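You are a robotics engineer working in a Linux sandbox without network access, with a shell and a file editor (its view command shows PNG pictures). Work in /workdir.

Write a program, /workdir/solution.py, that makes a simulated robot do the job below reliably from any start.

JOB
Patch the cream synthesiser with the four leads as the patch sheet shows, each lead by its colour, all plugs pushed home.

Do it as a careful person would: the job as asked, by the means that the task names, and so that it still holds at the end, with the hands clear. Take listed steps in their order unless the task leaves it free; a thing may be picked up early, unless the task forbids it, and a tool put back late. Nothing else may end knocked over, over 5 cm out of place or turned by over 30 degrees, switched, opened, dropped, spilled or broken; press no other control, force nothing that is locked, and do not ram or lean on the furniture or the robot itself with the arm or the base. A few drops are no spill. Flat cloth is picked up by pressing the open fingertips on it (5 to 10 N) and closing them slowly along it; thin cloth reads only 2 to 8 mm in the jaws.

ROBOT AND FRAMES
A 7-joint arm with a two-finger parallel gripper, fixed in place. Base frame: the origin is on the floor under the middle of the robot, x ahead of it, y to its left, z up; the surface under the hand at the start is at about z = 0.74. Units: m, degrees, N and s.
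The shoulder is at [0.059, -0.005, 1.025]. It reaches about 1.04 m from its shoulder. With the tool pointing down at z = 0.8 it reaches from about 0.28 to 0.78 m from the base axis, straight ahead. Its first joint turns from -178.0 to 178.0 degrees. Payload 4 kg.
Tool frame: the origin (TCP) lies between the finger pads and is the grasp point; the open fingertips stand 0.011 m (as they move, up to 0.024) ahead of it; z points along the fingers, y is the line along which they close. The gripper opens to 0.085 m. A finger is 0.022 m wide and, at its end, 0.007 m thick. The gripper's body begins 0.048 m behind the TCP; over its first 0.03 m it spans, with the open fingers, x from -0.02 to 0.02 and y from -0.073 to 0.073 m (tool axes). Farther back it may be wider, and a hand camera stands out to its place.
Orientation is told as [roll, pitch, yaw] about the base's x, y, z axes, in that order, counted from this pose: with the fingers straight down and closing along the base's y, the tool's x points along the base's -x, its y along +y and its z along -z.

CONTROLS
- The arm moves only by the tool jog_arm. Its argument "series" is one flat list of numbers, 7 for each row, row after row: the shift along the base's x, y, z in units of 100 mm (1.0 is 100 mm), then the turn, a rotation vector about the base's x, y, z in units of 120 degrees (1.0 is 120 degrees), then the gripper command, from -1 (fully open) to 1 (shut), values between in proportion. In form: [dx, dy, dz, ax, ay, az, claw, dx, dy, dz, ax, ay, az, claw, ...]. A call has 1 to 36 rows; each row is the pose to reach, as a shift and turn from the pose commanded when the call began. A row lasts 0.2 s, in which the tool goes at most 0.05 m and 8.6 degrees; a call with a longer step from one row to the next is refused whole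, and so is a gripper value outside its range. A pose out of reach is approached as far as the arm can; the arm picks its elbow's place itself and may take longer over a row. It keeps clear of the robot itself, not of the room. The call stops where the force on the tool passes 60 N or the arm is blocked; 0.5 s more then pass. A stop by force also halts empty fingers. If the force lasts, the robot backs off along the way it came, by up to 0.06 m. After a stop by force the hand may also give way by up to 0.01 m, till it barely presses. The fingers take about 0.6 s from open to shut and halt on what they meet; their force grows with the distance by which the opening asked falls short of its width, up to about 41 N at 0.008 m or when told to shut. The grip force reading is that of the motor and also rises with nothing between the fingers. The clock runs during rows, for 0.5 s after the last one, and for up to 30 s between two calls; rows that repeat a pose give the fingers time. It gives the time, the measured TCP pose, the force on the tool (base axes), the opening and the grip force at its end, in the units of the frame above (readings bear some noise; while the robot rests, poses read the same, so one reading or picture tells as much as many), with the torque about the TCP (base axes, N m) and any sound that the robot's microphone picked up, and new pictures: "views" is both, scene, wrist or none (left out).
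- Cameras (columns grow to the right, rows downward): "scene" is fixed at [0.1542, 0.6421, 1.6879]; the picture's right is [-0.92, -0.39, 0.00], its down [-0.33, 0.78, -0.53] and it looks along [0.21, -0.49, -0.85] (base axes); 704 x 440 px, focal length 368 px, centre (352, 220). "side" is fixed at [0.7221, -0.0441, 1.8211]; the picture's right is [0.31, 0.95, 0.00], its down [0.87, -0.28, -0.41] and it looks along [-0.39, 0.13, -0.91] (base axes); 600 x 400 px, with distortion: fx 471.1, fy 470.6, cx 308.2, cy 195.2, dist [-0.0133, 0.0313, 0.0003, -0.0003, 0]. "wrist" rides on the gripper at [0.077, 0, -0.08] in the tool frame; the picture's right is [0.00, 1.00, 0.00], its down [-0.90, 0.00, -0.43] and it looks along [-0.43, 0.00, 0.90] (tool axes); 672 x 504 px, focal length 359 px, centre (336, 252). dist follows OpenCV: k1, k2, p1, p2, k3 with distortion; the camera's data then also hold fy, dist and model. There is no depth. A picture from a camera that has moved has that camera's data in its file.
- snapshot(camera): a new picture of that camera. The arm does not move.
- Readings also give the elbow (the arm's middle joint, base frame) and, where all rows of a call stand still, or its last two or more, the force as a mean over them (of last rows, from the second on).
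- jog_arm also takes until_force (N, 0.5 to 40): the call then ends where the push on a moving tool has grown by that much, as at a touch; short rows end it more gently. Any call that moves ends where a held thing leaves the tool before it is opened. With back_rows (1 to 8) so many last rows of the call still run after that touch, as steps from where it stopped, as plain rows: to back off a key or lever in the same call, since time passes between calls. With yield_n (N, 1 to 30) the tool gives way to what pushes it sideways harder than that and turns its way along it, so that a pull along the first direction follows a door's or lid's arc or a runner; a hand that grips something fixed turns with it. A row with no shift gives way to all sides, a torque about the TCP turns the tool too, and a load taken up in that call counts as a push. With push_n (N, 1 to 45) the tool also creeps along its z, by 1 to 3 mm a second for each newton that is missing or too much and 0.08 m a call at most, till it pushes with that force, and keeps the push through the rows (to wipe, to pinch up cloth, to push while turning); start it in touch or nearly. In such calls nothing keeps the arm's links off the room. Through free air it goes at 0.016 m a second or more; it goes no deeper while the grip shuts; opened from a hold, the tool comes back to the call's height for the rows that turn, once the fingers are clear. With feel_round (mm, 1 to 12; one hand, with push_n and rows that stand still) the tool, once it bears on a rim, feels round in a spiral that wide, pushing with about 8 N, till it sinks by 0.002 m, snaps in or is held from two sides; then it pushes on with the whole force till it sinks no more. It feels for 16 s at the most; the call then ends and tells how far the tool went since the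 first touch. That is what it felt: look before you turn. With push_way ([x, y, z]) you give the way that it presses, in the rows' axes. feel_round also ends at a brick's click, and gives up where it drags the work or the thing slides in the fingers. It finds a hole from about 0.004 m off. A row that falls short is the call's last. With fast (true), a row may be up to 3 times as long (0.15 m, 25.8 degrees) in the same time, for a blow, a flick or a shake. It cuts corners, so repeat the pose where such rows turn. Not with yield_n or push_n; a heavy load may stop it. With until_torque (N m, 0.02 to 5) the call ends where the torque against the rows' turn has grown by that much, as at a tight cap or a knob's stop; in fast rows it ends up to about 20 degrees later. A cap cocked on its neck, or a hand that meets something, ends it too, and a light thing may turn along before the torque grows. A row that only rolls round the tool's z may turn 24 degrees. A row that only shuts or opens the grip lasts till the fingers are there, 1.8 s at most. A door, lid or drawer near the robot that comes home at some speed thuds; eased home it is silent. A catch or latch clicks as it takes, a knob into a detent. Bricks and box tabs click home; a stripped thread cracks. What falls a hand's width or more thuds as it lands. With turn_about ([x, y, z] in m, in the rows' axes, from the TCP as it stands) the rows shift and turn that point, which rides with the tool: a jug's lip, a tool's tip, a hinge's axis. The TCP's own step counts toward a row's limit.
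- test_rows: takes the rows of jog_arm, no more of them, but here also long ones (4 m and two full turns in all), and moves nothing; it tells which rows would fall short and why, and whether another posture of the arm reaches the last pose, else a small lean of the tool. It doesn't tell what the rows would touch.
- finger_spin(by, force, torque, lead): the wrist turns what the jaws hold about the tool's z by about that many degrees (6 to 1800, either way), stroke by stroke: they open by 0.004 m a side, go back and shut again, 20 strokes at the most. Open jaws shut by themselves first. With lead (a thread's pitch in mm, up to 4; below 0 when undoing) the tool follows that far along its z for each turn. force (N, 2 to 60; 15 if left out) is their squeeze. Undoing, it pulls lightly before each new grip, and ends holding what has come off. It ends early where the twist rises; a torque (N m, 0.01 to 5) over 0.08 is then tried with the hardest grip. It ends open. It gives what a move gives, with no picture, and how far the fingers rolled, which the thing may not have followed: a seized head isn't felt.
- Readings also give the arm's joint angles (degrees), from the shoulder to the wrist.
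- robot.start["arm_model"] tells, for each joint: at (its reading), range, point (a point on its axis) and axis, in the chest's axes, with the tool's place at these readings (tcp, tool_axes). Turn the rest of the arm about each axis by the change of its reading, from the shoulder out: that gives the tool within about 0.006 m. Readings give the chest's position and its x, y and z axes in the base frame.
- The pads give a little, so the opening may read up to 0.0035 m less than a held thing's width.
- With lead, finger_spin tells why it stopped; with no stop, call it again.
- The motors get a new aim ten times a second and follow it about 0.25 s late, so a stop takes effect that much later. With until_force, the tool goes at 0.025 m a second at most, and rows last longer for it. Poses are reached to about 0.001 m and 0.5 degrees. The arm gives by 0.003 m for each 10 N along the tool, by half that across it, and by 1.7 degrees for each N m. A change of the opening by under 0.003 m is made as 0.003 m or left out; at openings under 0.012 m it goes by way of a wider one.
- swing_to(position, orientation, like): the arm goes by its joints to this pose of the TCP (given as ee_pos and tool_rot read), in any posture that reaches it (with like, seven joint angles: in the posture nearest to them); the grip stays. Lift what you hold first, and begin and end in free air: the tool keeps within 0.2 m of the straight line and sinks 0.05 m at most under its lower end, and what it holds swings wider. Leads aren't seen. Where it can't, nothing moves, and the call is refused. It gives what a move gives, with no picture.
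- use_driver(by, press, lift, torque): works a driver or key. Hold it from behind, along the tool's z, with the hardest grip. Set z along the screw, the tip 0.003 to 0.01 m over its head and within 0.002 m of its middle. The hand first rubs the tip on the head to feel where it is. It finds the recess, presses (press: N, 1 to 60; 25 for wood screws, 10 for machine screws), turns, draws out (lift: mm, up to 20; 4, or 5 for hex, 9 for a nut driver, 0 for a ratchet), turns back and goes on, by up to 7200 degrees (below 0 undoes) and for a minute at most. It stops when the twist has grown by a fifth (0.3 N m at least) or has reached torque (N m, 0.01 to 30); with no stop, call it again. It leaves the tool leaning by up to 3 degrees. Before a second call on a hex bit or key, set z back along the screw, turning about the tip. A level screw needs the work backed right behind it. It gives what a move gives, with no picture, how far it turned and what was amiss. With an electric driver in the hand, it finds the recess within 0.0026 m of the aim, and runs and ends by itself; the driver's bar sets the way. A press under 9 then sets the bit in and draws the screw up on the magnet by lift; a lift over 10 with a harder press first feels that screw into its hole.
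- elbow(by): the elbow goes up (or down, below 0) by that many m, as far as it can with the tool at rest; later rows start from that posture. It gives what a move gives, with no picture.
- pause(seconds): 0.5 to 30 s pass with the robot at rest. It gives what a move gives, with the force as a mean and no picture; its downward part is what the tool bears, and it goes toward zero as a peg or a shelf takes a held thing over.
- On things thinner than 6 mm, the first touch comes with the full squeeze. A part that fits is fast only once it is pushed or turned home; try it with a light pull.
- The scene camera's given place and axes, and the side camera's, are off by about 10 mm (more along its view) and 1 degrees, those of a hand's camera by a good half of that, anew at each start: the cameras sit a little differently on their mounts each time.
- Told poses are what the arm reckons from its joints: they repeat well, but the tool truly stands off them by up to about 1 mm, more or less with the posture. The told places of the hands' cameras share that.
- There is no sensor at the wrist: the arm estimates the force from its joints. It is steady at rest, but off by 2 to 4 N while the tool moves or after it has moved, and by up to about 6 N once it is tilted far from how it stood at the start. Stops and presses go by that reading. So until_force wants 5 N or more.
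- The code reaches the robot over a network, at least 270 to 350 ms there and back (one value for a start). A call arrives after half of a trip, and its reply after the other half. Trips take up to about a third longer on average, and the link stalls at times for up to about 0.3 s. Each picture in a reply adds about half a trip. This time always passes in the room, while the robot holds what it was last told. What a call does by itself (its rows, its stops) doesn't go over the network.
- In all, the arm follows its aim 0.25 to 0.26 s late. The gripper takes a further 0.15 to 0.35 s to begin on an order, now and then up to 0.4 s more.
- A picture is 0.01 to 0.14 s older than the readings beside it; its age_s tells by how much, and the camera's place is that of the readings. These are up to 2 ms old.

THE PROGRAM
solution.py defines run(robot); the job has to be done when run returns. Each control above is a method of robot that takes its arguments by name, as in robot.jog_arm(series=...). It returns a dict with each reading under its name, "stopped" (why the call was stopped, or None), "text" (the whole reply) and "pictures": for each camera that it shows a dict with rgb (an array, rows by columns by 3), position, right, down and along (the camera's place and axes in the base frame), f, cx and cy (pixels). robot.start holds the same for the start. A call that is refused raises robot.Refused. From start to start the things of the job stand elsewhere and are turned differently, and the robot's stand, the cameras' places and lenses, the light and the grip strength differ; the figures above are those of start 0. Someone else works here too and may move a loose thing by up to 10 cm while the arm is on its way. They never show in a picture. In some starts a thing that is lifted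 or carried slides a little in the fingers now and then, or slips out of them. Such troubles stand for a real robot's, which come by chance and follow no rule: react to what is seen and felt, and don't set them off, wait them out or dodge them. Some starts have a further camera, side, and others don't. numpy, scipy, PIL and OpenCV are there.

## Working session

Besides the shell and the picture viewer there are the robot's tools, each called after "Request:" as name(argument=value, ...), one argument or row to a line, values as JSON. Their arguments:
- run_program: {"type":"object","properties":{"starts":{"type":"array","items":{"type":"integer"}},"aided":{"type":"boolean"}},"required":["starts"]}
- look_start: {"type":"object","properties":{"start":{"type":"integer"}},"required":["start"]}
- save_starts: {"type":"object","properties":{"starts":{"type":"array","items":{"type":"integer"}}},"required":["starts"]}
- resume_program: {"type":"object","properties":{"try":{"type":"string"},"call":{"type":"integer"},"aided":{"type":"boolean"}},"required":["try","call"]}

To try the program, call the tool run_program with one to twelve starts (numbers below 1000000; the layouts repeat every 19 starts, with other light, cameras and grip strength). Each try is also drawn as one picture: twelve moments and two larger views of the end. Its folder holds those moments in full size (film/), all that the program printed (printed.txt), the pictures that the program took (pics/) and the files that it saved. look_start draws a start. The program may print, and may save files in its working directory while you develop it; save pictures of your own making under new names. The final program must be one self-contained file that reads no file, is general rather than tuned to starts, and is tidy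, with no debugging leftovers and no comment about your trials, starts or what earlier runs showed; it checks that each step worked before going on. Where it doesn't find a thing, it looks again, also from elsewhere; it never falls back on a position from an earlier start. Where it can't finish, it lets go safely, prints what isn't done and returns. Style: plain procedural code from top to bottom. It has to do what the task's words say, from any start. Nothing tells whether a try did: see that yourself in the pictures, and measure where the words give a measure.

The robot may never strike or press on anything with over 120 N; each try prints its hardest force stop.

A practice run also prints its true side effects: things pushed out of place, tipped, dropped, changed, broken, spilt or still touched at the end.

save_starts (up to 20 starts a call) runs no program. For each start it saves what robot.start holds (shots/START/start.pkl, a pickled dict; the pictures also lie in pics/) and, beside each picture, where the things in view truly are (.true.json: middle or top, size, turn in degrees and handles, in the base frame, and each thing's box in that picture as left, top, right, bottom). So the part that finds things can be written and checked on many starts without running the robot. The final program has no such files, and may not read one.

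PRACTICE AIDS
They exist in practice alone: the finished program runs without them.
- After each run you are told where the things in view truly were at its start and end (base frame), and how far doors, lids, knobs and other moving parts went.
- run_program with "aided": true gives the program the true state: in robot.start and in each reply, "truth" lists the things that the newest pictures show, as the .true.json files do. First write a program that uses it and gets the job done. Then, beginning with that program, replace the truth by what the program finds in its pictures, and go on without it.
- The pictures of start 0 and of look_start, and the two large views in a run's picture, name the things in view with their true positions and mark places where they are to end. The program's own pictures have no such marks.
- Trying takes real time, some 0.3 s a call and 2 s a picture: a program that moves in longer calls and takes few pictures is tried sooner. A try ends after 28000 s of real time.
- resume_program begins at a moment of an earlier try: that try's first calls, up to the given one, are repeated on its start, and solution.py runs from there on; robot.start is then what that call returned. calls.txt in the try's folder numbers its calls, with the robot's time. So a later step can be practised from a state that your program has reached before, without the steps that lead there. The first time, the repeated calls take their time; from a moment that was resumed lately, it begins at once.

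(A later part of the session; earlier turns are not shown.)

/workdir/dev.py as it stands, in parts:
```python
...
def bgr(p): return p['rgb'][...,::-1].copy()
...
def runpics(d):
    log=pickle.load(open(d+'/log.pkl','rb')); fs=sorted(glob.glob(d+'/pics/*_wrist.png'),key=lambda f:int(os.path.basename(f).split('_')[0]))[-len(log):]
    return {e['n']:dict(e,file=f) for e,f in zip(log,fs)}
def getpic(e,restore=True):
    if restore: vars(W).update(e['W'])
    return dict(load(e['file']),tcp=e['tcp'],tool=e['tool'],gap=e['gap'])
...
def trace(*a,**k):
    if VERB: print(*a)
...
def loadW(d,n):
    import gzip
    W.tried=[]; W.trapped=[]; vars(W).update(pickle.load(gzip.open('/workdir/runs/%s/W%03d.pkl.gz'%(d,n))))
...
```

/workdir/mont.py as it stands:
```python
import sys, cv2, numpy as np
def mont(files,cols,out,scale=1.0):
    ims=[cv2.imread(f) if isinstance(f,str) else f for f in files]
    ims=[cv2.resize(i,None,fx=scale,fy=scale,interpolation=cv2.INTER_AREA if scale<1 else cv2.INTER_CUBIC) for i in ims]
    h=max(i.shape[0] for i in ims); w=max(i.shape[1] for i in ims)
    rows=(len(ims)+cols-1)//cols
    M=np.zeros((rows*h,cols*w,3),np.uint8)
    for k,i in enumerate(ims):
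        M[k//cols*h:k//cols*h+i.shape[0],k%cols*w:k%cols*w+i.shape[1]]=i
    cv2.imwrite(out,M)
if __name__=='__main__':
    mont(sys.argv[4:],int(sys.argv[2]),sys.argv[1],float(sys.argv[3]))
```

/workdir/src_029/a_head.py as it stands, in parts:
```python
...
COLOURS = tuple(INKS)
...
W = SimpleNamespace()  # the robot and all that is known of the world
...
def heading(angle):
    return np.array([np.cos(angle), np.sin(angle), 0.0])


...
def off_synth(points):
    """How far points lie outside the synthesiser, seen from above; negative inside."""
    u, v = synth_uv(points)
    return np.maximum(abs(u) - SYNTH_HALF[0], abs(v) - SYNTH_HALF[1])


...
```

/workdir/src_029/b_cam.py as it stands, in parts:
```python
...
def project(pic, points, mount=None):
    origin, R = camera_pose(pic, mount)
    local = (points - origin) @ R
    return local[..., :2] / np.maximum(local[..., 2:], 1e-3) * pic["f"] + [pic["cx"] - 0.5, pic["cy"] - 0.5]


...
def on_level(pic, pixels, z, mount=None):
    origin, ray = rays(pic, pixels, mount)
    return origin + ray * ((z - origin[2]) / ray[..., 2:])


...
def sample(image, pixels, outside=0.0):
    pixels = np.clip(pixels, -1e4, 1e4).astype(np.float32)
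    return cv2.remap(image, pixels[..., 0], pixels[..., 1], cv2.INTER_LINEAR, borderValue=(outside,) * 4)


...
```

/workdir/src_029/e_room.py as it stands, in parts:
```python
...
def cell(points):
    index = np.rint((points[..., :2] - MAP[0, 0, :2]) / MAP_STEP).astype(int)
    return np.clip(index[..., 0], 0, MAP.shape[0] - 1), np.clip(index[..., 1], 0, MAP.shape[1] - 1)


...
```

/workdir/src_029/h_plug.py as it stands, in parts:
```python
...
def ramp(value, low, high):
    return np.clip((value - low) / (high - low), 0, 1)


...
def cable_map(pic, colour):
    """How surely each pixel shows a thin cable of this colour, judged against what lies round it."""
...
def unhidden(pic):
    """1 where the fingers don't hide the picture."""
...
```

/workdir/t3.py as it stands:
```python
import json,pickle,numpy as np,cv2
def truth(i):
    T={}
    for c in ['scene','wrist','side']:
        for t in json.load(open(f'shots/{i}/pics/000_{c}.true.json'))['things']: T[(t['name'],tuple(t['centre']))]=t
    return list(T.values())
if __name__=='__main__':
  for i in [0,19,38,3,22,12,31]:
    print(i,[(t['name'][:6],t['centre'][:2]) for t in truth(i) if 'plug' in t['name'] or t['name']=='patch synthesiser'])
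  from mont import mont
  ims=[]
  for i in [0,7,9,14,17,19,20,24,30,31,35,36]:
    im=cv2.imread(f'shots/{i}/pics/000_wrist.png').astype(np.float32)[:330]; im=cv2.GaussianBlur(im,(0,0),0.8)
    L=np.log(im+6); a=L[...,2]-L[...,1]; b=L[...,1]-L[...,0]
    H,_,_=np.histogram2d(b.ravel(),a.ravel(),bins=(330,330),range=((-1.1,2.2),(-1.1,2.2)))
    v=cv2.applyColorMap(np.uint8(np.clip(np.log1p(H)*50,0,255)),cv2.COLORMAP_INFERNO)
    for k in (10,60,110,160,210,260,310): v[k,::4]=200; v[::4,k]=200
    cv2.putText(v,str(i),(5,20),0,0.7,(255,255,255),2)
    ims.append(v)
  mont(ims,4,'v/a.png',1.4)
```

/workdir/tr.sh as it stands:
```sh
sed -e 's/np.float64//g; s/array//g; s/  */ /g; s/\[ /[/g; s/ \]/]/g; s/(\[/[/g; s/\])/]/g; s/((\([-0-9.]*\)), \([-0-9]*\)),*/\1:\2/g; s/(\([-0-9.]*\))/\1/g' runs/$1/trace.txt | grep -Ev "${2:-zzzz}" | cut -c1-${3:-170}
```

```bash
cd /workdir; cat src/k_act.py
```

```text
# ---------------------------------------------------------------- handling a plug

def holding():
    return W.gap > 0.003


def on_barrel():
    return 0.0105 < W.gap < 0.016


def held_tip():
    return W.p + W.R @ W.hold.tip


def tip_to(place, **options):
    return glide(place - W.R @ W.hold.tip, **options)


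def approach(p, R=None):
    """Go the last bit of the way to a grip gently. Tells whether nothing was in the way."""
    for force in (7, 10):
        glide(p, R, step=0.002, until_force=force)
        if np.linalg.norm(W.p - p) < 0.002:
            return True
    return False


def look_again(plug):
    """The plug as one more picture shows it, or None if it or the synthesiser has been moved."""
    pic = snapshot()
    plug = refine_plug(plug.pics + [pic], plug)
    shown = sample(unhidden(pic), project(pic, plug.tip - np.c_[np.r_[0:PLUG_LENGTH:0.005]] * plug.axis)[None]).mean()
    fit = plug_score([pic], plug.colour, plug.tip[None], plug.axis[None], 1.6)[0]
    trace('again', fit, shown, plug.quality)
    return None if follow_synth([pic]) or fit < 0.5 * ramp(shown, 0.3, 0.8) - 0.02 else plug


def pick(plan):
    """Grip the planned plug, if it still lies there, and lift it. Tells whether it is held."""
    update_room(W.loose)
    set_fingers(plan.grip.opening)
    plug = look_again(plan.plug) if travel(plan.q) else None
    p, R = (k[0] for k in grip_poses([plan.grip], (plug or plan.plug).tip, (plug or plan.plug).axis))
    W.tried.append((p, R))
    if plug is not None:
        if pull(p + 0.016 * plug_frame(plug.axis) @ plan.grip.back, R) and approach(p):
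            if plan.grip.on_cable:
                touch_down(0.004)
            W.hold = hold_of(plan.grip, plug.colour)
            W.lay = [*zip(*W.courses.pop(plug.colour, ((), ()))[:2]), synth_uv(plug.middle)]
            set_fingers(0.0)
        else:
            trace('BLOCKED', W.p - p, W.force, pic=True)
        trace('gripped', W.gap, W.force)
        pull(W.p + HOVER * UP)
        update_room([other for other in W.loose if other is not plan.plug], plug.colour)
        if W.opening == 0 and (holding() or plan.grip.on_cable):
            return True
    trace('NOPICK', plug is None, W.gap)
    return False


def clear_corner(margin=0.01):
    """A half-patched lead that lies round a corner of the synthesiser would catch under it: lift it out over there."""
    corners, colour = np.array([(u, v) for u in (-1, 1) for v in (-1, 1)]) * SYNTH_HALF, W.hold.colour
    tail = W.hold.tip - PLUG_LENGTH * W.hold.axis
    hull = cv2.convexHull(np.float32([*W.lay, synth_uv(W.p + W.R @ tail), *(SOCKETS[s] for s in W.patch[colour])]))
    inside = [cv2.pointPolygonTest(hull, tuple(corner), True) for corner in corners]
    if not anchors(colour) or max(inside) < -margin:
        return
    corner = corners[np.argmax(inside)]
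    update_room(carried=colour)
    tails = np.array([synth_point(*(corner + out * np.sign(corner)), height)
                      for out in (0.05, 0.03, 0.01) for height in np.r_[0.25:0.07:-0.03]])
    p, R = tails - W.R @ tail, np.tile(W.R, (len(tails), 1, 1))
    q, good = inverse(p, R, np.tile(W.q, (len(tails), 1)))
    good &= (slack(colour, tails) > 0.02) & (np.minimum(hand_room(p, R, W.gap), arm_room(q)) > 0.02)
    done = any(travel(q[k], W.hold) for k in np.flatnonzero(good & (sinking(W.room.ceiling, p, R) == 0))[:3])
    trace('corner', max(inside), corner, good.sum(), done, np.round([*synth_uv(W.p + W.R @ tail), (W.p + W.R @ tail - W.synth[:3])[2]], 2), W.force)


def set_down():
    """Lower the held plug to what lies under it."""
    W.last_seen[W.hold.colour] = W.p + W.R @ W.hold.middle
    W.last_seen[W.hold.colour][2] = support(W.p)
    lowest = min(held_tip()[2], W.p[2] + (finger_points(W.gap) @ W.R[2]).min())
    if not touch_down(max(lowest - support(W.p) - 0.012, 0.001), force=8, step=0.005):
        touch_down(0.016)
    jog(0.001 * UP)


def let_go():
    set_fingers(OPENING + 0.002)
    pull(W.p + HOVER * UP)


def lean_over(first):
    """With the plug lying between the loosened fingers, lean the hand over and grip anew. Tells whether it holds."""
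    axis, middle = unit(W.R @ W.hold.axis * [1, 1, 0]), W.p + W.R @ W.hold.middle
    plug = plug_at(W.hold.colour, np.r_[middle[:2], support(middle) + BARREL_RADIUS], axis)
    tilts = np.linspace(first.kind[0], 55, 2 + (55 - first.kind[0]) // 6)
    p, R = grip_poses([grip(tilt, depth=0.0035) for tilt in tilts], plug.tip, axis)
    W.tried.append((p[-1], R[-1]))
    if abs(middle[2] - plug.middle[2]) > 0.006 or not on_barrel():
        trace('NOLEAN', middle, W.gap)
        return False
    set_fingers(0.018)
    glide(p[0], R[0], step=0.005, until_force=8)
    if send(p[1:] - W.p, Rotation.from_matrix(R[1:] @ W.R.T).as_rotvec(), until_force=12)["stopped"]:
        trace('LEANSTOP', W.force, W.p - p[-1], pic=True)
        return False
    grips = [grip(tilt, way=0.044) for tilt in (55, 50, 45)]
    for _ in range(3):
        plug = find_slid(snapshot(), plug)
        if plug is None:
            trace('NOSLID')
            return False
        plug = plug_at(plug.colour, np.r_[plug.middle[:2], support(middle) + BARREL_RADIUS], axis)
        p, R = grip_poses(grips, plug.tip, axis)
        free = height_over(W.room.fingers, np.r_[PALM, finger_points(0.018)], p, R) > 0
        k = np.argmax(free + (hand_room(p, R, 0.018) > 0) / 2)
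        way = np.linalg.norm(p[k] - W.p)
        trace('slid', (p[k] - W.p) @ plug_frame(axis), free, k)
        if not (free[k] and approach(p[k], R[k])):
            trace('NOFOLLOW', W.force, pic=True)
            return False
        if way < 0.007:
            break
    W.hold = hold_of(grips[k], plug.colour)
    set_fingers(0.0)
    trace('leant', W.gap, W.force, W.p - p[k])
    return on_barrel() and pull(W.p + HOVER * UP)


def see_hold():
    """Measure anew how the plug sits in the hand. Gives the picture, or None if the hold is unknown."""
    pic = snapshot()
    hold = measure_hold(pic, W.hold) if holding() else None
    if hold is None:
        return pic if W.hold.quality and on_barrel() else None
    if W.hold.quality and np.linalg.norm(hold.tip - W.hold.tip) < 0.002 and hold.axis @ W.hold.axis > 0.998:
        hold = plug_at(hold.colour, (hold.middle + W.hold.middle) / 2, unit(hold.axis + W.hold.axis), hold.quality)
    W.hold = hold
    return pic


def carry_over(socket):
    """Take the held plug to stand over a socket. Tells whether it got there."""
    update_room([plug for plug in W.loose if plug.colour != W.hold.colour], W.hold.colour)
    for _, q in rate_pluggings(W.hold, socket, W.q)[:4]:
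        if holding() and travel(q, W.hold):
            return True
        if taut(W.hold):
            clear_corner(margin=1.0)
    return False


def refind_socket(pic, socket):
    """The socket's place as this picture shows it, or None if the holes aren't where they were."""
    holes = find_holes(pic, 0.004, 0.003)
    trace('holes', len(holes), socket in holes)
    if not holes:
        return None
    offsets = np.array([0 * UP] + [on_level(pic, pixel, W.synth[2] + NUT) - NUT * UP - socket_point(s)
                                   for s, pixel in holes.items()])
    weights = np.array([3.0] + [1 / (0.03 + np.linalg.norm(socket_point(s) - socket_point(socket))) for s in holes])
    agreed = np.linalg.norm(offsets[:, None] - offsets, axis=2) < 0.001
    weights *= agreed[np.argmax(agreed @ weights * (agreed.sum(1) > 1))]  # a hole that nothing confirms may be half hidden
    trace('offset', np.average(offsets, 0, weights**2), (weights > 0).sum())
    return socket_point(socket) + np.average(offsets, 0, weights**2)


def aim(socket):
    """Bring the held plug upright over its socket, looking after each move. Gives the socket's place, or None.

    If the synthesiser has moved, the lead may have caught and towed it, so it isn't followed far.
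    """
    moves = 0
    for k in range(8):
        pic = see_hold()
        moved = pic is not None and follow_synth([pic])
        moves += moved
        if moved and moves < 3:
            clear_corner(margin=1.0)
            if carry_over(socket):
                continue
        target = None if pic is None or moved else refind_socket(pic, socket)
        if target is None:
            return None
        lean = Rotation.align_vectors([-UP], [W.R @ W.hold.axis])[0]
        R, off = lean.as_matrix() @ W.R, held_tip() - target
        trace('aim', off, np.degrees(lean.magnitude()))
        if lean.magnitude() > np.radians(6):
            if not carry_over(socket):
                return None
        elif np.hypot(*off[:2]) > max(0.0015, 0.0006 * k) or off[2] > 0.02 or lean.magnitude() > np.radians(2):
            pull(target + 0.016 * UP - R @ W.hold.tip, R)
        else:
            return target
    return None


def enter(target):
    """Lower the plug gently, at the target and then just beside it. Tells whether its pin went into the socket."""
    behind = unit(-W.R[:, 2] * [1, 1, 0])
    for back, side in ((0, 0), (0.0018, 0), (-0.0018, 0), (0, 0.0018), (0, -0.0018)):
        tip_to(target + back * behind + side * np.cross(UP, behind) + 0.005 * UP)
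        for force in (7, 10):
            touch_down(held_tip()[2] - target[2] + 0.014, force=force)
            trace('entered', held_tip() - target, W.force)
            if held_tip()[2] < target[2] - 0.007:
                return holding()
        trace('MISS', pic=True)
        jog(0.005 * UP)
    return False


def push_home(target, extra):
    """Push the held plug down its socket in small steps, then ease off. Tells whether it snapped home.

    Near home the push may grow by extra newtons over what the way there took.
    """
    home, rest, stiffest = target[2] - PIN - 0.001, W.force[2], 0.0
    W.snapped = False
    jog(min(home + 0.005 - held_tip()[2], 0) * UP, step=0.004, hold=2)
    steps = []
    for _ in range(14):
        left, force = held_tip()[2] - home, W.force[2] - rest
        steps.append((round(left * 1000, 1), round(force)))
        stiffest = max(stiffest, force) if left > 0.007 else stiffest
        if W.snapped or left < -0.004 or force > 42 or (left < 0.007 and force > max(stiffest, 12) + extra):
            break
        jog(-0.003 * UP, hold=2)
    if W.snapped:
        jog(-0.002 * UP, hold=2)
    trace('pushed', W.snapped, steps, held_tip() - target, W.force)
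    jog(np.clip((W.force[2] - rest) / ARM_STIFFNESS, 0, 0.018) * UP, step=0.005)
    return W.snapped


def standing_hold(way, depth):
    """The hold of a plug that stands upright in the fingers as they lean now, gripped so far from its tip."""
    return hold_of(grip(np.degrees(np.arcsin(-W.R[2, 2])), way=way, depth=depth), W.hold.colour)


def shift_grip(target, way, depth):
    """Grip the plug that stands a little proud in the socket anew, so far from its tip."""
    set_fingers(OPENING)
    W.hold = standing_hold(way, depth)
    tip_to(target + (0.004 - PIN) * UP, step=0.01)
    set_fingers(0.0)
    trace('shifted', way, W.gap, pic=True)


def push_by_shoulder(target):
    """Push a standing plug with the fingertips behind its barrel, where they can't slide. Tells whether it snapped."""
    for way in BARREL_END + np.array([0.005, 0.01, 0.016]):
        shift_grip(target, way, 0.007)
        if not on_barrel():
            W.hold = standing_hold(BARREL_END - 0.001, 0.007)
            return holding() and push_home(target, 40)
    return False


def sweep(target, way, stroke):
    """With the held plug's pin, push a lead that lies by the socket along the panel, as far as there is room."""
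    tips = target + np.c_[np.r_[-0.014:stroke:0.002]] * way
    p = tips - W.R @ W.hold.tip
    free = widen(W.room.fingers, 0.01)[cell(tips)] < W.synth[2] + 0.005
    free &= hand_room(p, np.tile(W.R, (len(p), 1, 1)), W.gap) > 0.003
    p = p[np.cumprod(free) > 0]
    trace('sweep', way, len(p))
    if len(p):
        glide(p[0] + 0.012 * UP)
        glide(p[0], step=0.004)
        glide(p[-1], step=0.005, until_force=7)
        trace('swept', W.force, pic=True)
        jog(0.012 * UP)


def stays_home(socket):
    """Whether a plug that has snapped is still down once the fingers are open; a lead under it lifts it again."""
    set_fingers(OPENING)
    height, fit = standing_height([snapshot()], socket)
    trace('stays', height, fit)
    W.snapped = fit < 0.5 or height < 0.0018
    return W.snapped


def come_anew(socket):
    """Lift the held plug high, so that a loop of its lead slides off the pin, and come back from another side."""
    W.trapped.append((socket, W.R[:, 2]))
    lifts = np.c_[np.r_[0:0.27:0.01]] * UP
    tail = held_tip() + PLUG_LENGTH * UP
    pull(W.p + lifts[np.sum(slack(W.hold.colour, tail + lifts[1:]) > 0.04)])
    trace('anew', held_tip() - socket_point(socket), W.force, pic=True)
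    carry_over(socket)


def seat(socket):
    """Push the held plug home; while a lead lies under its barrel, pull it out and get that lead out of the way.

    Tells whether the plug ends in the socket. W.snapped tells whether it is home.
    """
    W.snapped, misses, traps, first = False, 0, 0, np.arctan2(W.R[1, 1], W.R[0, 1])
    while misses < 2:
        target = aim(socket)
        if target is None:
            break
        if not enter(target):
            misses += 1
            tip_to(target + 0.016 * UP)
            continue
        if push_home(target, 10) or push_by_shoulder(target) and stays_home(socket):
            return True
        trace('TRAPPED', pic=True)
        traps += 1
        shift_grip(target, MIDDLE, 0.0055)
        if traps == 9 or not holding():
            return holding()
        tip_to(target + 0.016 * UP, step=0.005)
        if not see_hold():
            return True
        if traps % 2:
            sweep(target, heading(first + 1.2 * (traps - 1)), 0.035 + 0.004 * traps)
            tip_to(target + 0.016 * UP)
        else:
            come_anew(socket)
    return False


def leave_standing(socket):
    """Open the fingers round a plug that stands in its socket, and draw them off it."""
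    W.seated[socket], W.tried = W.hold.colour, []
    W.unsnapped = W.unsnapped - {socket} if W.snapped else W.unsnapped | {socket}
    set_fingers(OPENING + 0.002)
    jog(-0.04 * W.R[:, 2], step=0.012)


def carry_out(plan):
    """Take the planned plug to a better place, to its socket, or both; if that fails, lay it back."""
    if not pick(plan):
        return
    colour, back = plan.plug.colour, plan.q
    if plan.there is not None:
        p = forward(plan.there[None])[0][0]
        if not plan.grip.on_cable and np.linalg.norm(p - W.p) > 0.08:
            clear_corner()
        arrived = pull(p) if plan.hoist else travel(plan.there, W.hold)
        trace('carried', arrived, W.gap)
        set_down()
        back = plan.there if arrived else back
        if not (arrived and plan.socket and lean_over(plan.grip)):
            W.moves[colour] += 1
            return let_go()
    seen = on_barrel() and see_hold()
    if seen:
        clear_corner()
    if seen and carry_over(plan.socket) and seat(plan.socket):
        leave_standing(plan.socket)
        for other in W.loose:
            if other.colour == colour and other is not plan.plug:
                away = (other.middle - socket_point(plan.socket)) * [1, 1, 0]
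                W.last_seen[colour] = other.middle - unit(away) * max(0, np.linalg.norm(away) - 0.32)
        return
    trace('GIVEUP', W.gap, pic=True)
    if holding():
        travel(back, W.hold)
        set_down()
    let_go()


def push_again(socket):
    """Go to a plug that stands proud in its socket, and push it home."""
    W.hold, target = hold_of(grip(55), W.seated.pop(socket)), socket_point(socket)
    update_room()
    options = rate_pluggings(W.hold, socket, W.q)
    W.seated[socket] = W.hold.colour
    update_room()
    set_fingers(OPENING + 0.002)
    for _, q in options[:4]:
        R = forward(q[None])[1][0]
        p = target + (0.025 - PIN) * UP - R @ W.hold.tip
        back, reached = inverse(p[None] - 0.04 * R[:, 2], R[None], q[None], ease=False)
        if reached[0] and travel(back[0]) and approach(p):
            push_by_shoulder(target)
            W.snapped |= socket not in W.unsnapped
            W.courses.pop(W.hold.colour, None)
            return leave_standing(socket)
```

```bash
cd /workdir; sh tr.sh 029_start46 'hold|holes|offset|again|aim|entered|lifted|TEXT None : snap|stops so far|swept|slid|inspect' 230 | head -60; cat dev.py sp.py mkres.py; ls runs/029_start46 | head -30
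```

```text
28 68 known [0.5301 0.2317 0.7984 -1.6221] [-0. 0.003 0.0081 0.0028 0.0063 0.0009] {'red': [(0, 0), (1, 0)], 'blue': [(1, 1), (3, 0)], 'yellow': [(2, 0), (3, 2)], 'green': [(1, 2), (2, 1)]} {'red': [0.5142, 0.6019, 0.7404], 'blue'
36 80 survey blue [([0.5091, -0.0494, 0.7476], [-0.92, 0.39, -0.01], 0.83), ([0.5249, -0.0126, 0.7476], [-0.92, 0.39, -0.01], 0.83)]
36 80 plan 2.7903 (40, False, 0, 0.046) 0.024 False (3, 0) [-17. 68. -24. 49. 8. 103. 155.]
45 116 gripped 0.0139 [3. 2.2 -0.6]
62 151 pushed True [12.4:14 11.7:18 11.0:21 4.0:15 1.2:14] [0.0009 -0.001 -0.0301] [-0.2 0.4 17.3]
73 178 wires 3 {'blue': 0.07}
78 187 survey blue [([0.4905, -0.0397, 0.7476], [-0.99, -0.12, -0.02], 0.83)]
78 187 plan 5.8713 (5, True) 0.024 True None [-6. 40. -4. 93. 4. 47. 8.]
86 215 gripped 0.0056 [1.9 0.6 5.3]
91 230 carried True 0.0056
103 261 wires 3 {'blue': 0.065}
111 275 survey blue [([0.3991, -0.0177, 0.7476], [-0.97, 0.24, -0.01], 0.8)]
111 275 plan 5.0405 (55, False, 0, 0.046) 0.024 False (1, 1) [-22. 68. -32. 68. 13. 103. 156.]
120 312 gripped 0.0139 [3.1 -2. 7.3]
124 321 corner -0.0083 [0.185 -0.105] 8 True [0.24 -0.16 0.16] [4. 2.4 -1.4]
139 348 pushed True [13.5:16 12.6:19 12.1:24 8.4:23 4.8:22 1.7:22] [0.0012 0.0006 -0.0305] [-6.7 -3.4 22.5]
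149 376 wires 3 {'blue': 0.07}
155 388 survey yellow [([0.3708, -0.0696, 0.7502], [-0.35, -0.93, -0.14], 0.77)]
155 388 plan 1.4238 (50, False, -10, 0.046) 0.024 False (3, 2) [22. 43. 8. 107. 26. 64. -139.]
164 416 gripped 0.0135 [1.6 1.3 -2.1]
183 452 pushed True [12.6:16 12.2:21 7.4:17 4.2:18 1.5:18] [0.0009 -0.0001 -0.0296] [-0.8 -1.7 21.6]
193 476 wires 3 {'blue': 0.071, 'yellow': 0.075}
290 648 survey yellow []
290 648 NOPLAN
294 655 survey red [([0.5049, 0.6138, 0.7479], [-0.84, -0.54, -0.01], 0.89), ([0.5264, 0.5798, 0.7479], [-0.85, -0.53, -0.], 0.85)]
294 655 plan 3.5782 (-15, False, 0, 0.046) 0.024 True (0, 0) [54. 63. -9. 44. 17. 60. 149.]
300 681 gripped 0.0139 [1.7 1. 0.]
302 689 carried True 0.0139
311 707 leant 0.0139 [2.1 1. -1.5] [-0.0005 0.0002 -0.0003]
329 740 pushed True [12.4:10 12.0:13 11.4:17 10.7:20 2.4:13 -0.1:14] [0.0005 0.0007 -0.0312] [-7.1 -2.4 21.1]
339 767 wires 3 {'blue': 0.07, 'yellow': 0.075, 'red': 0.072}
350 790 survey red [([0.4097, 0.4503, 0.7481], [-0.92, 0.38, -0.03], 0.87)]
350 790 plan 2.8873 (0, False, 0, 0.046) 0.024 True (1, 0) [53. 47. 0. 77. 2. 56. 104.]
358 816 gripped 0.0135 [0.2 2.1 -0.9]
361 826 corner 0.0019 [-0.185 -0.105] 18 True [-0.24 -0.15 0.25] [0.1 0.5 -2.6]
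362 828 carried True 0.0135
371 843 leant 0.0139 [2.7 2.3 -1.2] [-0.0011 -0.0006 -0.0001]
375 852 corner 0.0019 [-0.185 -0.105] 18 True [-0.24 -0.16 0.25] [1. 0.9 -2.3]
387 875 pushed True [11.7:11 7.6:9 4.6:9 1.8:9] [0.0006 0.0004 -0.0297] [-2.9 -3.1 16.5]
397 902 wires 3 {'blue': 0.071, 'yellow': 0.077, 'red': 0.074}
402 913 survey green [([0.5082, -0.2044, 0.7475], [-1. , -0.08, -0.], 0.85), ([0.505 , -0.1646, 0.7475], [-1. , -0.08, -0.01], 0.85)]
402 913 plan 2.406 (15, False, 0, 0.046) 0.024 True (2, 1) [-7. 47. 18. 82. -8. 67. -151.]
408 934 gripped 0.0139 [3.1 1.2 -2.3]
410 940 carried True 0.0139
419 955 leant 0.0139 [2.8 3.8 1.8] [-0.0003 -0.001 -0.0002]
436 986 pushed True [9.7:10 7.3:11 3.9:12 1.8:12] [0.0009 -0.0001 -0.0291] [-1. -2.7 20.6]
446 1010 wires 3 {'blue': 0.075, 'yellow': 0.077, 'red': 0.076, 'green': 0.078}
450 1020 survey green [([0.5393, 0.0026, 0.7722], [-0.09, -0.76, -0.64], 0.74)]
450 1020 plan 1.0956 (55, False, -25, 0.046) 0.024 False (1, 2) [12. 48. 5. 74. 10. 77. -90.]
457 1040 gripped 0.0135 [2.1 0.7 -1.4]
472 1073 pushed True [10.6:9 7.7:9 4.4:9 1.8:9] [0.0004 0.0008 -0.0292] [-2.4 0.4 18.]
482 1099 wires 3 {'blue': 0.074, 'yellow': 0.076, 'red': 0.074, 'green': 0.076}
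582 1283 survey yellow []
582 1283 NOPLAN
679 1464 survey yellow []
679 1464 NOPLAN
774 1639 survey yellow []
774 1639 NOPLAN
797 1690 swingforce [3.8 3.8 4.1 4.1 4.9]
import glob, json, pickle, time, sys, os
for _f in sorted(glob.glob('/workdir/src/[a-y]_*.py')): exec(compile(open(_f).read(),_f,'exec'))
from mont import mont
from t3 import truth
def load(f):
    c={k:(np.array(v) if isinstance(v,list) else v) for k,v in json.load(open(f[:-4]+'.json')).items()}
    c['rgb']=cv2.imread(f)[...,::-1].copy(); return c
def true_synth(i):
    T=truth(i%19)+truth(i%19+19); s=[t for t in T if t['name']=='patch synthesiser'][0]
    return np.r_[s['centre'][:2],0.798,np.radians(s['yaw'])]
np.set_printoptions(suppress=True,precision=4,linewidth=200)
W.table=0.74; W.mount=np.zeros(6)
def logs(pat='runs/008_*'):
    return {int(d.split('start')[1]):pickle.load(open(d+'/log.pkl','rb')) for d in sorted(glob.glob(pat))}
def bgr(p): return p['rgb'][...,::-1].copy()
def setup(log):
    W.table=0.74; W.mount=np.zeros(6); W.seated={}
    W.synth=search_synth(log[0][1])[1]; pics=[e[1] for e in log if e[0]=='cal']
    return calibrate(pics),pics
def setup2(i,log):
    read_arm(pickle.load(open(f'shots/{i}/start.pkl','rb')))
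    for e in log:
        p,R=forward(e[2][None])[:2]; e[1].update(tcp=p[0],tool=R[0],gap=0.085 if e[0] in('over','sheet','cal') else 0.024)
    setup(log); W.wood=wood_colour(log[0][1])
def draw(pic,plugs,im=None):
    im=bgr(pic) if im is None else im
    for p in plugs:
        a=project(pic,p.tip-np.array([0,0.03,0.062,0.074])[:,None]*p.axis)
        for k in a: cv2.circle(im,tuple(int(j) for j in np.rint(k*8)),14,(255,0,255) if p.flat else (0,255,255),-1,cv2.LINE_AA,3)
    return im
def runpics(d):
    log=pickle.load(open(d+'/log.pkl','rb')); fs=sorted(glob.glob(d+'/pics/*_wrist.png'),key=lambda f:int(os.path.basename(f).split('_')[0]))[-len(log):]
    return {e['n']:dict(e,file=f) for e,f in zip(log,fs)}
def getpic(e,restore=True):
    if restore: vars(W).update(e['W'])
    return dict(load(e['file']),tcp=e['tcp'],tool=e['tool'],gap=e['gap'])
def showpics(d,ns,cols=3,scale=0.7,crop=None):
    P=runpics(d); ims=[]
    for n in ns:
        n=max(k for k in P if k<=n); im=cv2.imread(P[n]['file'])
        if crop: im=im[crop[0]:crop[1],crop[2]:crop[3]].copy()
        cv2.putText(im,str(n),(5,22),0,0.8,(255,0,255),2); ims.append(im)
    mont(ims,cols,'/workdir/v/a.png',scale)
VERB=False
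def trace(*a,**k):
    if VERB: print(*a)
def tplug(e,near,colour=''):
    return min([t for t in e['truth'] if colour+' patch plug' in t['name']],key=lambda t:np.linalg.norm(np.array(t['centre'])-near))
def draw_strokes(pic,tip,axis,crop=(170,470,280,396),z=4):
    im=cv2.resize((255*(bgr(pic)[crop[0]:crop[1],crop[2]:crop[3]]/255.)**0.7).astype(np.uint8),None,fx=z,fy=z,interpolation=cv2.INTER_CUBIC)
    side=unit(np.cross(axis,camera_pose(pic)[0]-tip)); toward=np.cross(side,axis)
    way,r,a=STROKES[:3,:,None]
    for u in project(pic,tip-way*axis+r*(np.cos(a)*toward+np.sin(a)*side)):
        cv2.circle(im,tuple(int(k) for k in np.rint(((u-[crop[2],crop[0]]+0.5)*z-0.5)*8)),14,(0,255,255),-1,cv2.LINE_AA,3)
    return im
def loadW(d,n):
    import gzip
    W.tried=[]; W.trapped=[]; vars(W).update(pickle.load(gzip.open('/workdir/runs/%s/W%03d.pkl.gz'%(d,n))))
def why(d,n,colour):
    loadW(d,n); print('==',d,n,colour,W.synth)
    for plug in [p for p in W.loose if p.colour==colour]:
        update_room([o for o in W.loose if o is not plug],colour)
        g=rate_grips(PLUGGING_GRIPS,plug); m=rate_grips(MOVING_GRIPS,plug); r=resting_places(plug)
        print(np.round(synth_uv(plug.middle),3),plug.axis.round(2),'plugging',[(round(float(c),2),x.kind[0],x.kind[2]) for c,x,_ in g[:3]],'moving',[(round(float(c),2),x.kind) for c,x,_ in m[:2]],'places',len(r))
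    for s in free_sockets(colour):
        for t in (46,55):
            o=rate_pluggings(hold_of(grip(t),colour),s,W.q); print(' ',s,t,len(o),[(round(float(c),2),np.degrees(q).round().astype(int).tolist()) for c,q in o[:1]])
def loadW2(d,n):
    """state at a survey, with the pictures of that survey"""
    W.moves={c:0 for c in COLOURS}; W.courses={}; W.unsnapped=set(); loadW(d,n)
    P=runpics('/workdir/runs/'+d); ns=[k for k in sorted(P) if k<=n][-2:]; pics=[getpic(P[k],False) for k in ns]
    for p in W.loose: p.pics=pics
    if hasattr(W,'wires') and not W.courses: W.courses={c:(np.zeros(0),)*3 for c in COLOURS}
    return pics
def say(plan):
    if plan is None: return 'NONE'
    s='%.2f %s %s'%(plan.cost,plan.grip.kind,plan.socket)
    if plan.there is not None:
        p,R=(k[0] for k in forward(plan.there[None])[:2]); h=hold_of(plan.grip,'')
        s+=' to %s by %.3f turn %d'%(np.round(synth_uv(p),2),np.linalg.norm((p+R@h.middle-plan.plug.middle)[:2]),np.degrees(np.arccos(np.clip(R@h.axis@plan.plug.axis,-1,1))))
    return s
class Fake:
    class Refused(Exception): pass
    def __init__(s): s.q=W.q.copy(); s.t=0; s.n=0
    def reply(s):
        p,R=forward(s.q[None])[:2]; s.n+=1
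        return {'ee_pos':p[0],'tool_rot':rpy_of(R[0]),'joint angles':np.degrees(s.q),'force':[0,0,0],'finger_gap':W.opening,'text':'','stopped':None}
    def swing_to(s,position,orientation,like): s.t+=1+abs(np.radians(like)-s.q).max(); s.q=np.radians(like); return s.reply()
    def jog_arm(s,series,**k):
        p,R=forward(s.q[None])[:2]; s.t+=0.8+(np.linalg.norm(series[-7:-4])*4 if 'until_force' in k else len(series)/35)
        for r in np.reshape(series,(-1,7)): s.q=inverse(p+r[:3]/10,turn(np.radians(r[3:6]*120))@R,s.q[None],10,False)[0][0][:]
        return s.reply()
    def snapshot(s,camera):
        R=W.R; along=R@[-0.43,0,0.903]; right=R[:,1]
        return {'pictures':{'wrist':dict(rgb=np.zeros((504,672,3),np.uint8),position=W.p+R@CAMERA_IN_TOOL,right=right,down=np.cross(along,right),along=along,f=359,cx=336,cy=252)}}
_l2=loadW2
def loadW2(d,n):
    pics=_l2(d,n); P=runpics('/workdir/runs/'+d)
    w=[l.split() for l in open('/workdir/runs/'+d+'/trace.txt') if ' wires ' in l and int(l.split()[0])<=n]
    W.views=[getpic(P[k],False) for k in [k for k in sorted(P) if k<=int(w[-1][0])][-int(w[-1][3]):]] if w else []
    return pics
exec(open('/workdir/dev.py').read())
ns=[int(k) for k in sys.argv[2].split(',')]
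showpics(glob.glob('/workdir/runs/'+sys.argv[1])[0],ns,int(sys.argv[3]) if len(sys.argv)>3 else 3,float(sys.argv[4]) if len(sys.argv)>4 else 0.7)
# python3 mkres.py code.py TRY:CALL ...  -> solution.py that restores W and runs code.py's go()
import sys,glob,gzip,pickle,base64,re,os
states={}
for a in sys.argv[2:]:
    d,n=a.split(':'); n=int(n); d='runs/'+d
    f=max((f for f in glob.glob(d+'/W*.pkl.gz') if int(re.findall(r'W(\d+)',f)[0])<=n),key=lambda f:int(re.findall(r'W(\d+)',f)[0]))
    S=pickle.load(gzip.open(f)); log=pickle.load(open(d+'/log.pkl','rb'))
    S.update([e for e in log if e['n']<=n][-1]['W'])
    t=[float(l.split()[1]) for l in open(d+'/calls.txt') if l.split()[0]==str(n)][0]
    states[t]=base64.b64encode(gzip.compress(pickle.dumps(S))).decode()
os.system('sh build.sh')
open('solution.py','a').write('\nSTATES=%r\n'%states+open(sys.argv[1]).read()+'''
def _run(robot):
    import gzip,base64
    S=pickle.loads(gzip.decompress(base64.b64decode(STATES[min(STATES,key=lambda t:abs(t-robot.start['time_s']))])))
    W.tried=[]; W.snapped=False; W.trapped=[]; W.lay=[]
    vars(W).update(S); W.robot=robot; note(robot.start); W.opening=0.0 if W.gap<0.018 else OPENING; update_room()
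    go()
''')
W036.pkl.gz
W078.pkl.gz
W111.pkl.gz
W155.pkl.gz
W290.pkl.gz
W294.pkl.gz
W350.pkl.gz
W402.pkl.gz
W450.pkl.gz
W582.pkl.gz
W679.pkl.gz
W774.pkl.gz
calls.txt
film
film.png
log.pkl
pics
printed.txt
solution.py
trace.txt
```

```bash
cd /workdir; python3 - <<'E'
exec(open('dev.py').read())
P=runpics('runs/029_start46')
for n in sorted(P):
    if n>215: break
    e=P[n]; t=e['truth'] or []
    print(n,[ (np.round(x['centre'],3).tolist(), x.get('yaw')) for x in t if 'yellow patch plug' in x['name']])
print([x for x in P[min(P)]['truth'] if 'plug' not in x['name']][:8])
E
python3 sp.py 029_start46 3,151,155,161,165,187,190,193,197 3 0.7
```

```text
3 [([0.406, -0.118, 0.747], 87.0), ([0.409, -0.078, 0.747], 88.0)]
5 [([0.406, -0.118, 0.747], 87.0), ([0.409, -0.078, 0.747], 88.0)]
14 [([0.406, -0.118, 0.747], 87.0), ([0.409, -0.078, 0.747], 88.0)]
16 [([0.406, -0.118, 0.747], 87.0), ([0.409, -0.078, 0.747], 88.0)]
18 [([0.406, -0.118, 0.747], 87.0), ([0.409, -0.078, 0.747], 88.0)]
21 [([0.406, -0.118, 0.747], 87.0), ([0.409, -0.078, 0.747], 88.0)]
24 [([0.406, -0.118, 0.747], 87.0), ([0.409, -0.078, 0.747], 88.0)]
26 [([0.406, -0.118, 0.747], 87.0), ([0.409, -0.078, 0.747], 88.0)]
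28 [([0.406, -0.118, 0.747], 87.0), ([0.409, -0.078, 0.747], 88.0)]
32 [([0.406, -0.118, 0.747], 87.0), ([0.409, -0.078, 0.747], 88.0)]
36 [([0.406, -0.118, 0.747], 87.0), ([0.409, -0.078, 0.747], 88.0)]
42 [([0.406, -0.118, 0.747], 87.0), ([0.409, -0.078, 0.747], 88.0)]
47 [([0.406, -0.118, 0.747], 87.0), ([0.409, -0.078, 0.747], 88.0)]
52 [([0.408, -0.121, 0.747], 103.0), ([0.407, -0.082, 0.747], 104.0)]
54 [([0.408, -0.121, 0.747], 104.0), ([0.407, -0.082, 0.747], 106.0)]
69 [([0.408, -0.121, 0.747], 104.0), ([0.407, -0.082, 0.747], 106.0)]
71 [([0.408, -0.121, 0.747], 104.0), ([0.407, -0.082, 0.747], 106.0)]
73 [([0.408, -0.121, 0.747], 104.0), ([0.407, -0.082, 0.747], 106.0)]
76 [([0.408, -0.121, 0.747], 104.0), ([0.407, -0.082, 0.747], 106.0)]
78 [([0.408, -0.121, 0.747], 104.0), ([0.407, -0.082, 0.747], 106.0)]
82 [([0.408, -0.121, 0.747], 104.0), ([0.407, -0.082, 0.747], 106.0)]
99 [([0.332, -0.139, 0.747], 106.0), ([0.309, -0.029, 0.747], 81.0)]
101 [([0.332, -0.139, 0.747], 106.0), ([0.309, -0.029, 0.747], 81.0)]
103 [([0.332, -0.139, 0.747], 106.0), ([0.309, -0.029, 0.747], 81.0)]
107 [([0.332, -0.139, 0.747], 106.0), ([0.309, -0.029, 0.747], 81.0)]
111 [([0.332, -0.139, 0.747], 106.0), ([0.309, -0.029, 0.747], 81.0)]
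116 [([0.332, -0.139, 0.747], 106.0), ([0.309, -0.029, 0.747], 81.0)]
122 [([0.332, -0.14, 0.747], 105.0), ([0.309, -0.033, 0.747], 81.0)]
128 [([0.374, -0.061, 0.748], -14.0), ([0.282, 0.026, 0.701], -5.0)]
130 [([0.371, -0.069, 0.748], -13.0), ([0.28, 0.035, 0.689], -2.0)]
145 [([0.366, -0.078, 0.748], -12.0), ([0.278, 0.042, 0.678], -1.0)]
147 [([0.366, -0.078, 0.748], -12.0), ([0.278, 0.042, 0.678], -1.0)]
149 [([0.366, -0.078, 0.748], -12.0), ([0.278, 0.042, 0.678], -1.0)]
152 [([0.366, -0.078, 0.748], -12.0), ([0.278, 0.042, 0.678], -1.0)]
155 [([0.366, -0.078, 0.748], -12.0), ([0.278, 0.042, 0.678], -1.0)]
161 [([0.366, -0.078, 0.748], -12.0), ([0.278, 0.042, 0.678], -1.0)]
166 [([0.366, -0.08, 0.808], -12.0), ([0.278, 0.043, 0.677], 1.0)]
173 [([0.453, 0.108, 0.889], 44.0), ([0.279, 0.063, 0.65], -78.0)]
175 [([0.453, 0.109, 0.851], 44.0), ([0.283, 0.061, 0.648], -124.0)]
189 [([0.453, 0.108, 0.805], 45.0), ([0.28, 0.073, 0.644], -168.0)]
191 [([0.453, 0.108, 0.805], 45.0), ([0.28, 0.073, 0.644], -168.0)]
193 [([0.453, 0.108, 0.805], 45.0), ([0.28, 0.073, 0.644], -168.0)]
196 [([0.453, 0.108, 0.805], 45.0), ([0.28, 0.073, 0.644], -168.0)]
198 [([0.453, 0.108, 0.805], 45.0), ([0.28, 0.073, 0.644], -168.0)]
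201 [([0.453, 0.108, 0.805], 45.0), ([0.28, 0.073, 0.644], -168.0)]
204 [([0.453, 0.108, 0.805], 45.0), ([0.28, 0.073, 0.644], -168.0)]
207 [([0.453, 0.108, 0.805], 45.0), ([0.28, 0.073, 0.644], -168.0)]
210 [([0.453, 0.108, 0.805], 45.0), ([0.28, 0.073, 0.644], -168.0)]
212 [([0.453, 0.108, 0.805], 45.0), ([0.28, 0.073, 0.644], -168.0)]
215 [([0.453, 0.108, 0.805], 45.0), ([0.28, 0.073, 0.644], -168.0)]
[{'name': 'red patch lead', 'centre': [0.619, 0.661, 0.744], 'corners': [[0.526, 0.627, 0.747], [0.547, 0.593, 0.747], [0.694, 0.684, 0.742], [0.674, 0.719, 0.742]], 'top_z': 0.747}, {'name': 'blue patch lead', 'centre': [0.629, -0.078, 0.744], 'corners': [[0.531, -0.06, 0.747], [0.694, -0.125, 0.742], [0.709, -0.088, 0.742], [0.547, -0.023, 0.747]], 'top_z': 0.747}, {'name': 'yellow patch lead', 'centre': [0.539, -0.11, 0.745], 'corners': [[0.441, -0.121, 0.747], [0.615, -0.139, 0.746], [0.619, -0.096, 0.745], [0.444, -0.08, 0.747]], 'top_z': 0.747}, {'name': 'green patch lead', 'centre': [0.628, -0.176, 0.744], 'corners': [[0.53, -0.163, 0.747], [0.533, -0.203, 0.747], [0.708, -0.192, 0.742], [0.704, -0.149, 0.742]], 'top_z': 0.747}]
```

View /workdir/v/a.png

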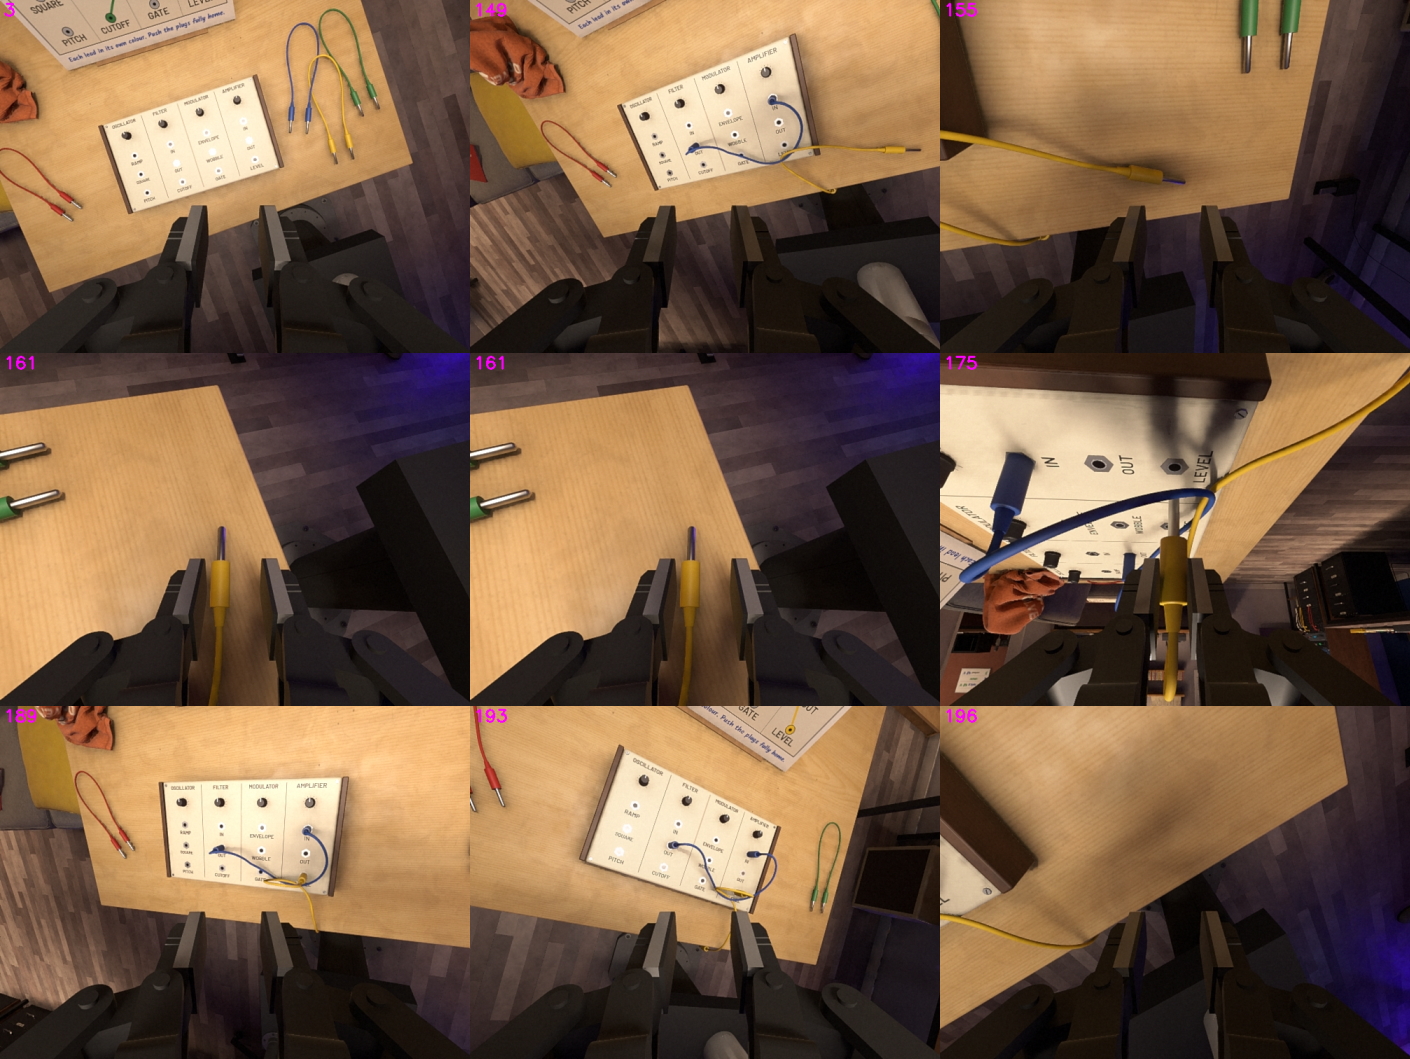

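```bash
cd /workdir; cat > t40.py <<'E'
exec(open('dev.py').read())
def lies_on(pic):
    on=np.zeros(pic['rgb'].shape[:2],np.float32)
    maps={c:cable_map(pic,c)*unhidden(pic) for c in COLOURS}
    rows,cols=np.indices(on.shape,np.float32)
    px=np.stack([cols,rows],-1)
    pl=on_level(pic,px,W.table); ok=(W.bare[cell(pl)]>0)&(off_synth(pl)>0.01)
    bridged={c:np.max([np.minimum(np.minimum(sample(m,px+d*heading(a)[:2]),sample(m,px-d*heading(a)[:2])),np.minimum(sample(m,px+(d+3)*heading(a)[:2]),sample(m,px-(d+3)*heading(a)[:2]))) for a in np.r_[0:np.pi:np.pi/18] for d in (4,7)],0) for c,m in maps.items()}
    return {(a,b):float((ramp(maps[a],0.3,0.6)*ramp(bridged[b]-maps[b],0.15,0.4)*ok).sum()) for a in COLOURS for b in COLOURS if a!=b},maps
ims=[]
for d in sorted(glob.glob('runs/0[12]*_start*')):
    if not os.path.exists(d+'/log.pkl') or not glob.glob(d+'/W*.gz'): continue
    s=int(d.split('start')[1]); 
    kn=[l for l in open(d+'/trace.txt') if ' known ' in l]
    if not kn: continue
    n=int(kn[0].split()[0])
    try:
        P=runpics(d); f=sorted(glob.glob(d+'/W*.gz'))[0]; loadW(d[5:],int(f[-10:-7])); pic=getpic(P[n])
    except Exception as e: print(d,e); continue
    v,maps=lies_on(pic)
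    T=truth(s%19); z={t['name'].split()[0]:round(np.mean([c[2] for c in t['corners']]),4) for t in T if 'patch lead' in t['name']}
    print(d[5:],s%19,{a[0]+'>'+b[0]:round(x,1) for (a,b),x in v.items() if x>0.3}, {k:float(x) for k,x in z.items() if x>0.745})
E
python3 t40.py 2>&1 | sort -k2,2n | cut -c1-170
```

```text
010_start0 0 {'r>y': 8.0, 'r>g': 67.6, 'y>g': 9.3, 'g>r': 4.9} {}
011_start0 0 {'r>y': 6.7, 'r>g': 65.5, 'y>g': 8.4, 'g>r': 3.8, 'g>y': 0.4} {}
016_start0 0 {'r>y': 6.8, 'r>g': 62.5, 'y>g': 2.8, 'g>r': 4.7, 'g>y': 0.4} {}
018_start19 0 {'b>y': 12.3, 'y>b': 4.6} {}
029_start57 0 {'b>y': 17.2, 'y>b': 5.2} {}
011_start1 1 {'b>y': 13.0} {}
018_start20 1 {'r>g': 0.5, 'g>r': 18.6} {}
011_start2 2 {} {}
018_start21 2 {'b>y': 3.3, 'y>b': 2.8, 'g>y': 40.9} {}
018_start22 3 {'b>y': 1.0, 'y>b': 1.5} {}
018_start23 4 {'b>y': 0.5, 'y>b': 0.9, 'g>r': 15.5, 'g>y': 6.8} {}
011_start5 5 {'r>g': 34.8, 'y>g': 10.8, 'g>r': 1.6} {'yellow': 0.7465, 'green': 0.7473}
016_start5 5 {'r>g': 37.9, 'y>r': 0.6, 'y>g': 15.4, 'g>r': 2.8} {'yellow': 0.7465, 'green': 0.7473}
017_start5 5 {'b>y': 10.4, 'b>g': 15.9, 'y>b': 13.6, 'g>r': 11.7, 'g>b': 11.8} {'yellow': 0.7465, 'green': 0.7473}
029_start43 5 {'r>g': 1.0, 'b>y': 8.3, 'b>g': 17.0, 'y>b': 10.6, 'g>r': 21.2, 'g>b': 4.9} {'yellow': 0.7465, 'green': 0.7473}
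018_start25 6 {'r>g': 0.4} {}
029_start44 6 {'r>g': 1.6, 'y>g': 0.5, 'g>y': 9.8} {}
018_start26 7 {'y>b': 0.4} {}
029_start45 7 {'y>b': 0.8, 'g>r': 5.2, 'g>y': 1.9} {}
016_start8 8 {'b>y': 0.8} {'yellow': 0.7462}
017_start8 8 {'b>y': 28.8, 'y>b': 14.3, 'y>g': 1.8} {'yellow': 0.7462}
029_start46 8 {'b>y': 30.5, 'y>b': 15.1, 'y>g': 2.4} {'yellow': 0.7462}
018_start28 9 {'r>g': 1.6, 'b>y': 58.8, 'y>b': 4.6, 'g>r': 2.8} {}
018_start29 10 {'r>g': 1.9, 'b>g': 1.8, 'g>r': 24.8} {}
029_start48 10 {'g>r': 35.6} {}
018_start30 11 {'r>g': 0.5, 'b>y': 8.9, 'y>g': 0.9, 'g>y': 36.5} {}
018_start31 12 {'g>r': 1.2} {}
029_start50 12 {'g>r': 8.2} {}
029_start51 13 {'y>b': 1.1, 'g>r': 13.6} {}
029_start52 14 {'y>b': 4.7, 'g>y': 3.7} {}
017_start15 15 {'r>g': 6.8, 'b>y': 27.6, 'y>b': 29.3, 'y>g': 3.6, 'g>r': 5.4, 'g>b': 12.5, 'g>y': 52.5} {'blue': 0.7462}
029_start53 15 {'r>g': 1.5, 'b>y': 29.8, 'y>b': 40.4, 'g>r': 6.1, 'g>y': 5.2} {'blue': 0.7462}
016_start16 16 {'r>y': 1.9, 'r>g': 11.8, 'y>r': 1.5, 'y>g': 6.0, 'g>r': 3.4, 'g>y': 0.6} {'yellow': 0.7468}
017_start16 16 {'b>y': 10.0, 'y>b': 42.8, 'y>g': 25.1, 'g>r': 2.1, 'g>b': 0.7, 'g>y': 14.3} {'yellow': 0.7468}
029_start54 16 {'b>y': 13.7, 'y>b': 36.1, 'y>g': 21.3, 'g>y': 11.5} {'yellow': 0.7468}
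018_start36 17 {'b>y': 1.3, 'y>b': 47.4, 'y>g': 8.8, 'g>y': 23.7} {'green': 0.746}
029_start56 18 {'y>b': 0.3, 'g>y': 5.1} {}
```

```bash
cd /workdir; cat > t41.py <<'E'
exec(open('dev.py').read())
ims=[]
for d in ['029_start43','029_start46','029_start53','029_start54','018_start36','029_start57']:
    d='runs/'+d
    n=int([l for l in open(d+'/trace.txt') if ' known ' in l][0].split()[0])
    P=runpics(d); f=sorted(glob.glob(d+'/W*.gz'))[0]; loadW(d[5:],int(f[-10:-7])); pic=getpic(P[n])
    T=[t for t in P[n]['truth'] if 'patch lead' in t['name']]
    top=max(T,key=lambda t:np.mean([c[2] for c in t['corners']]))
    c=project(pic,np.array(top['centre'])).astype(int); x=np.clip(c[0],90,672-90); y=np.clip(c[1],90,504-90)
    im=cv2.resize(bgr(pic)[y-90:y+90,x-90:x+90],None,fx=2.5,fy=2.5,interpolation=cv2.INTER_CUBIC); cv2.putText(im,d[9:],(5,22),0,0.8,(255,0,255),2); ims.append(im)
mont(ims,3,'v/a.png',1)
E
python3 t41.py
```

```text
(no output)
```

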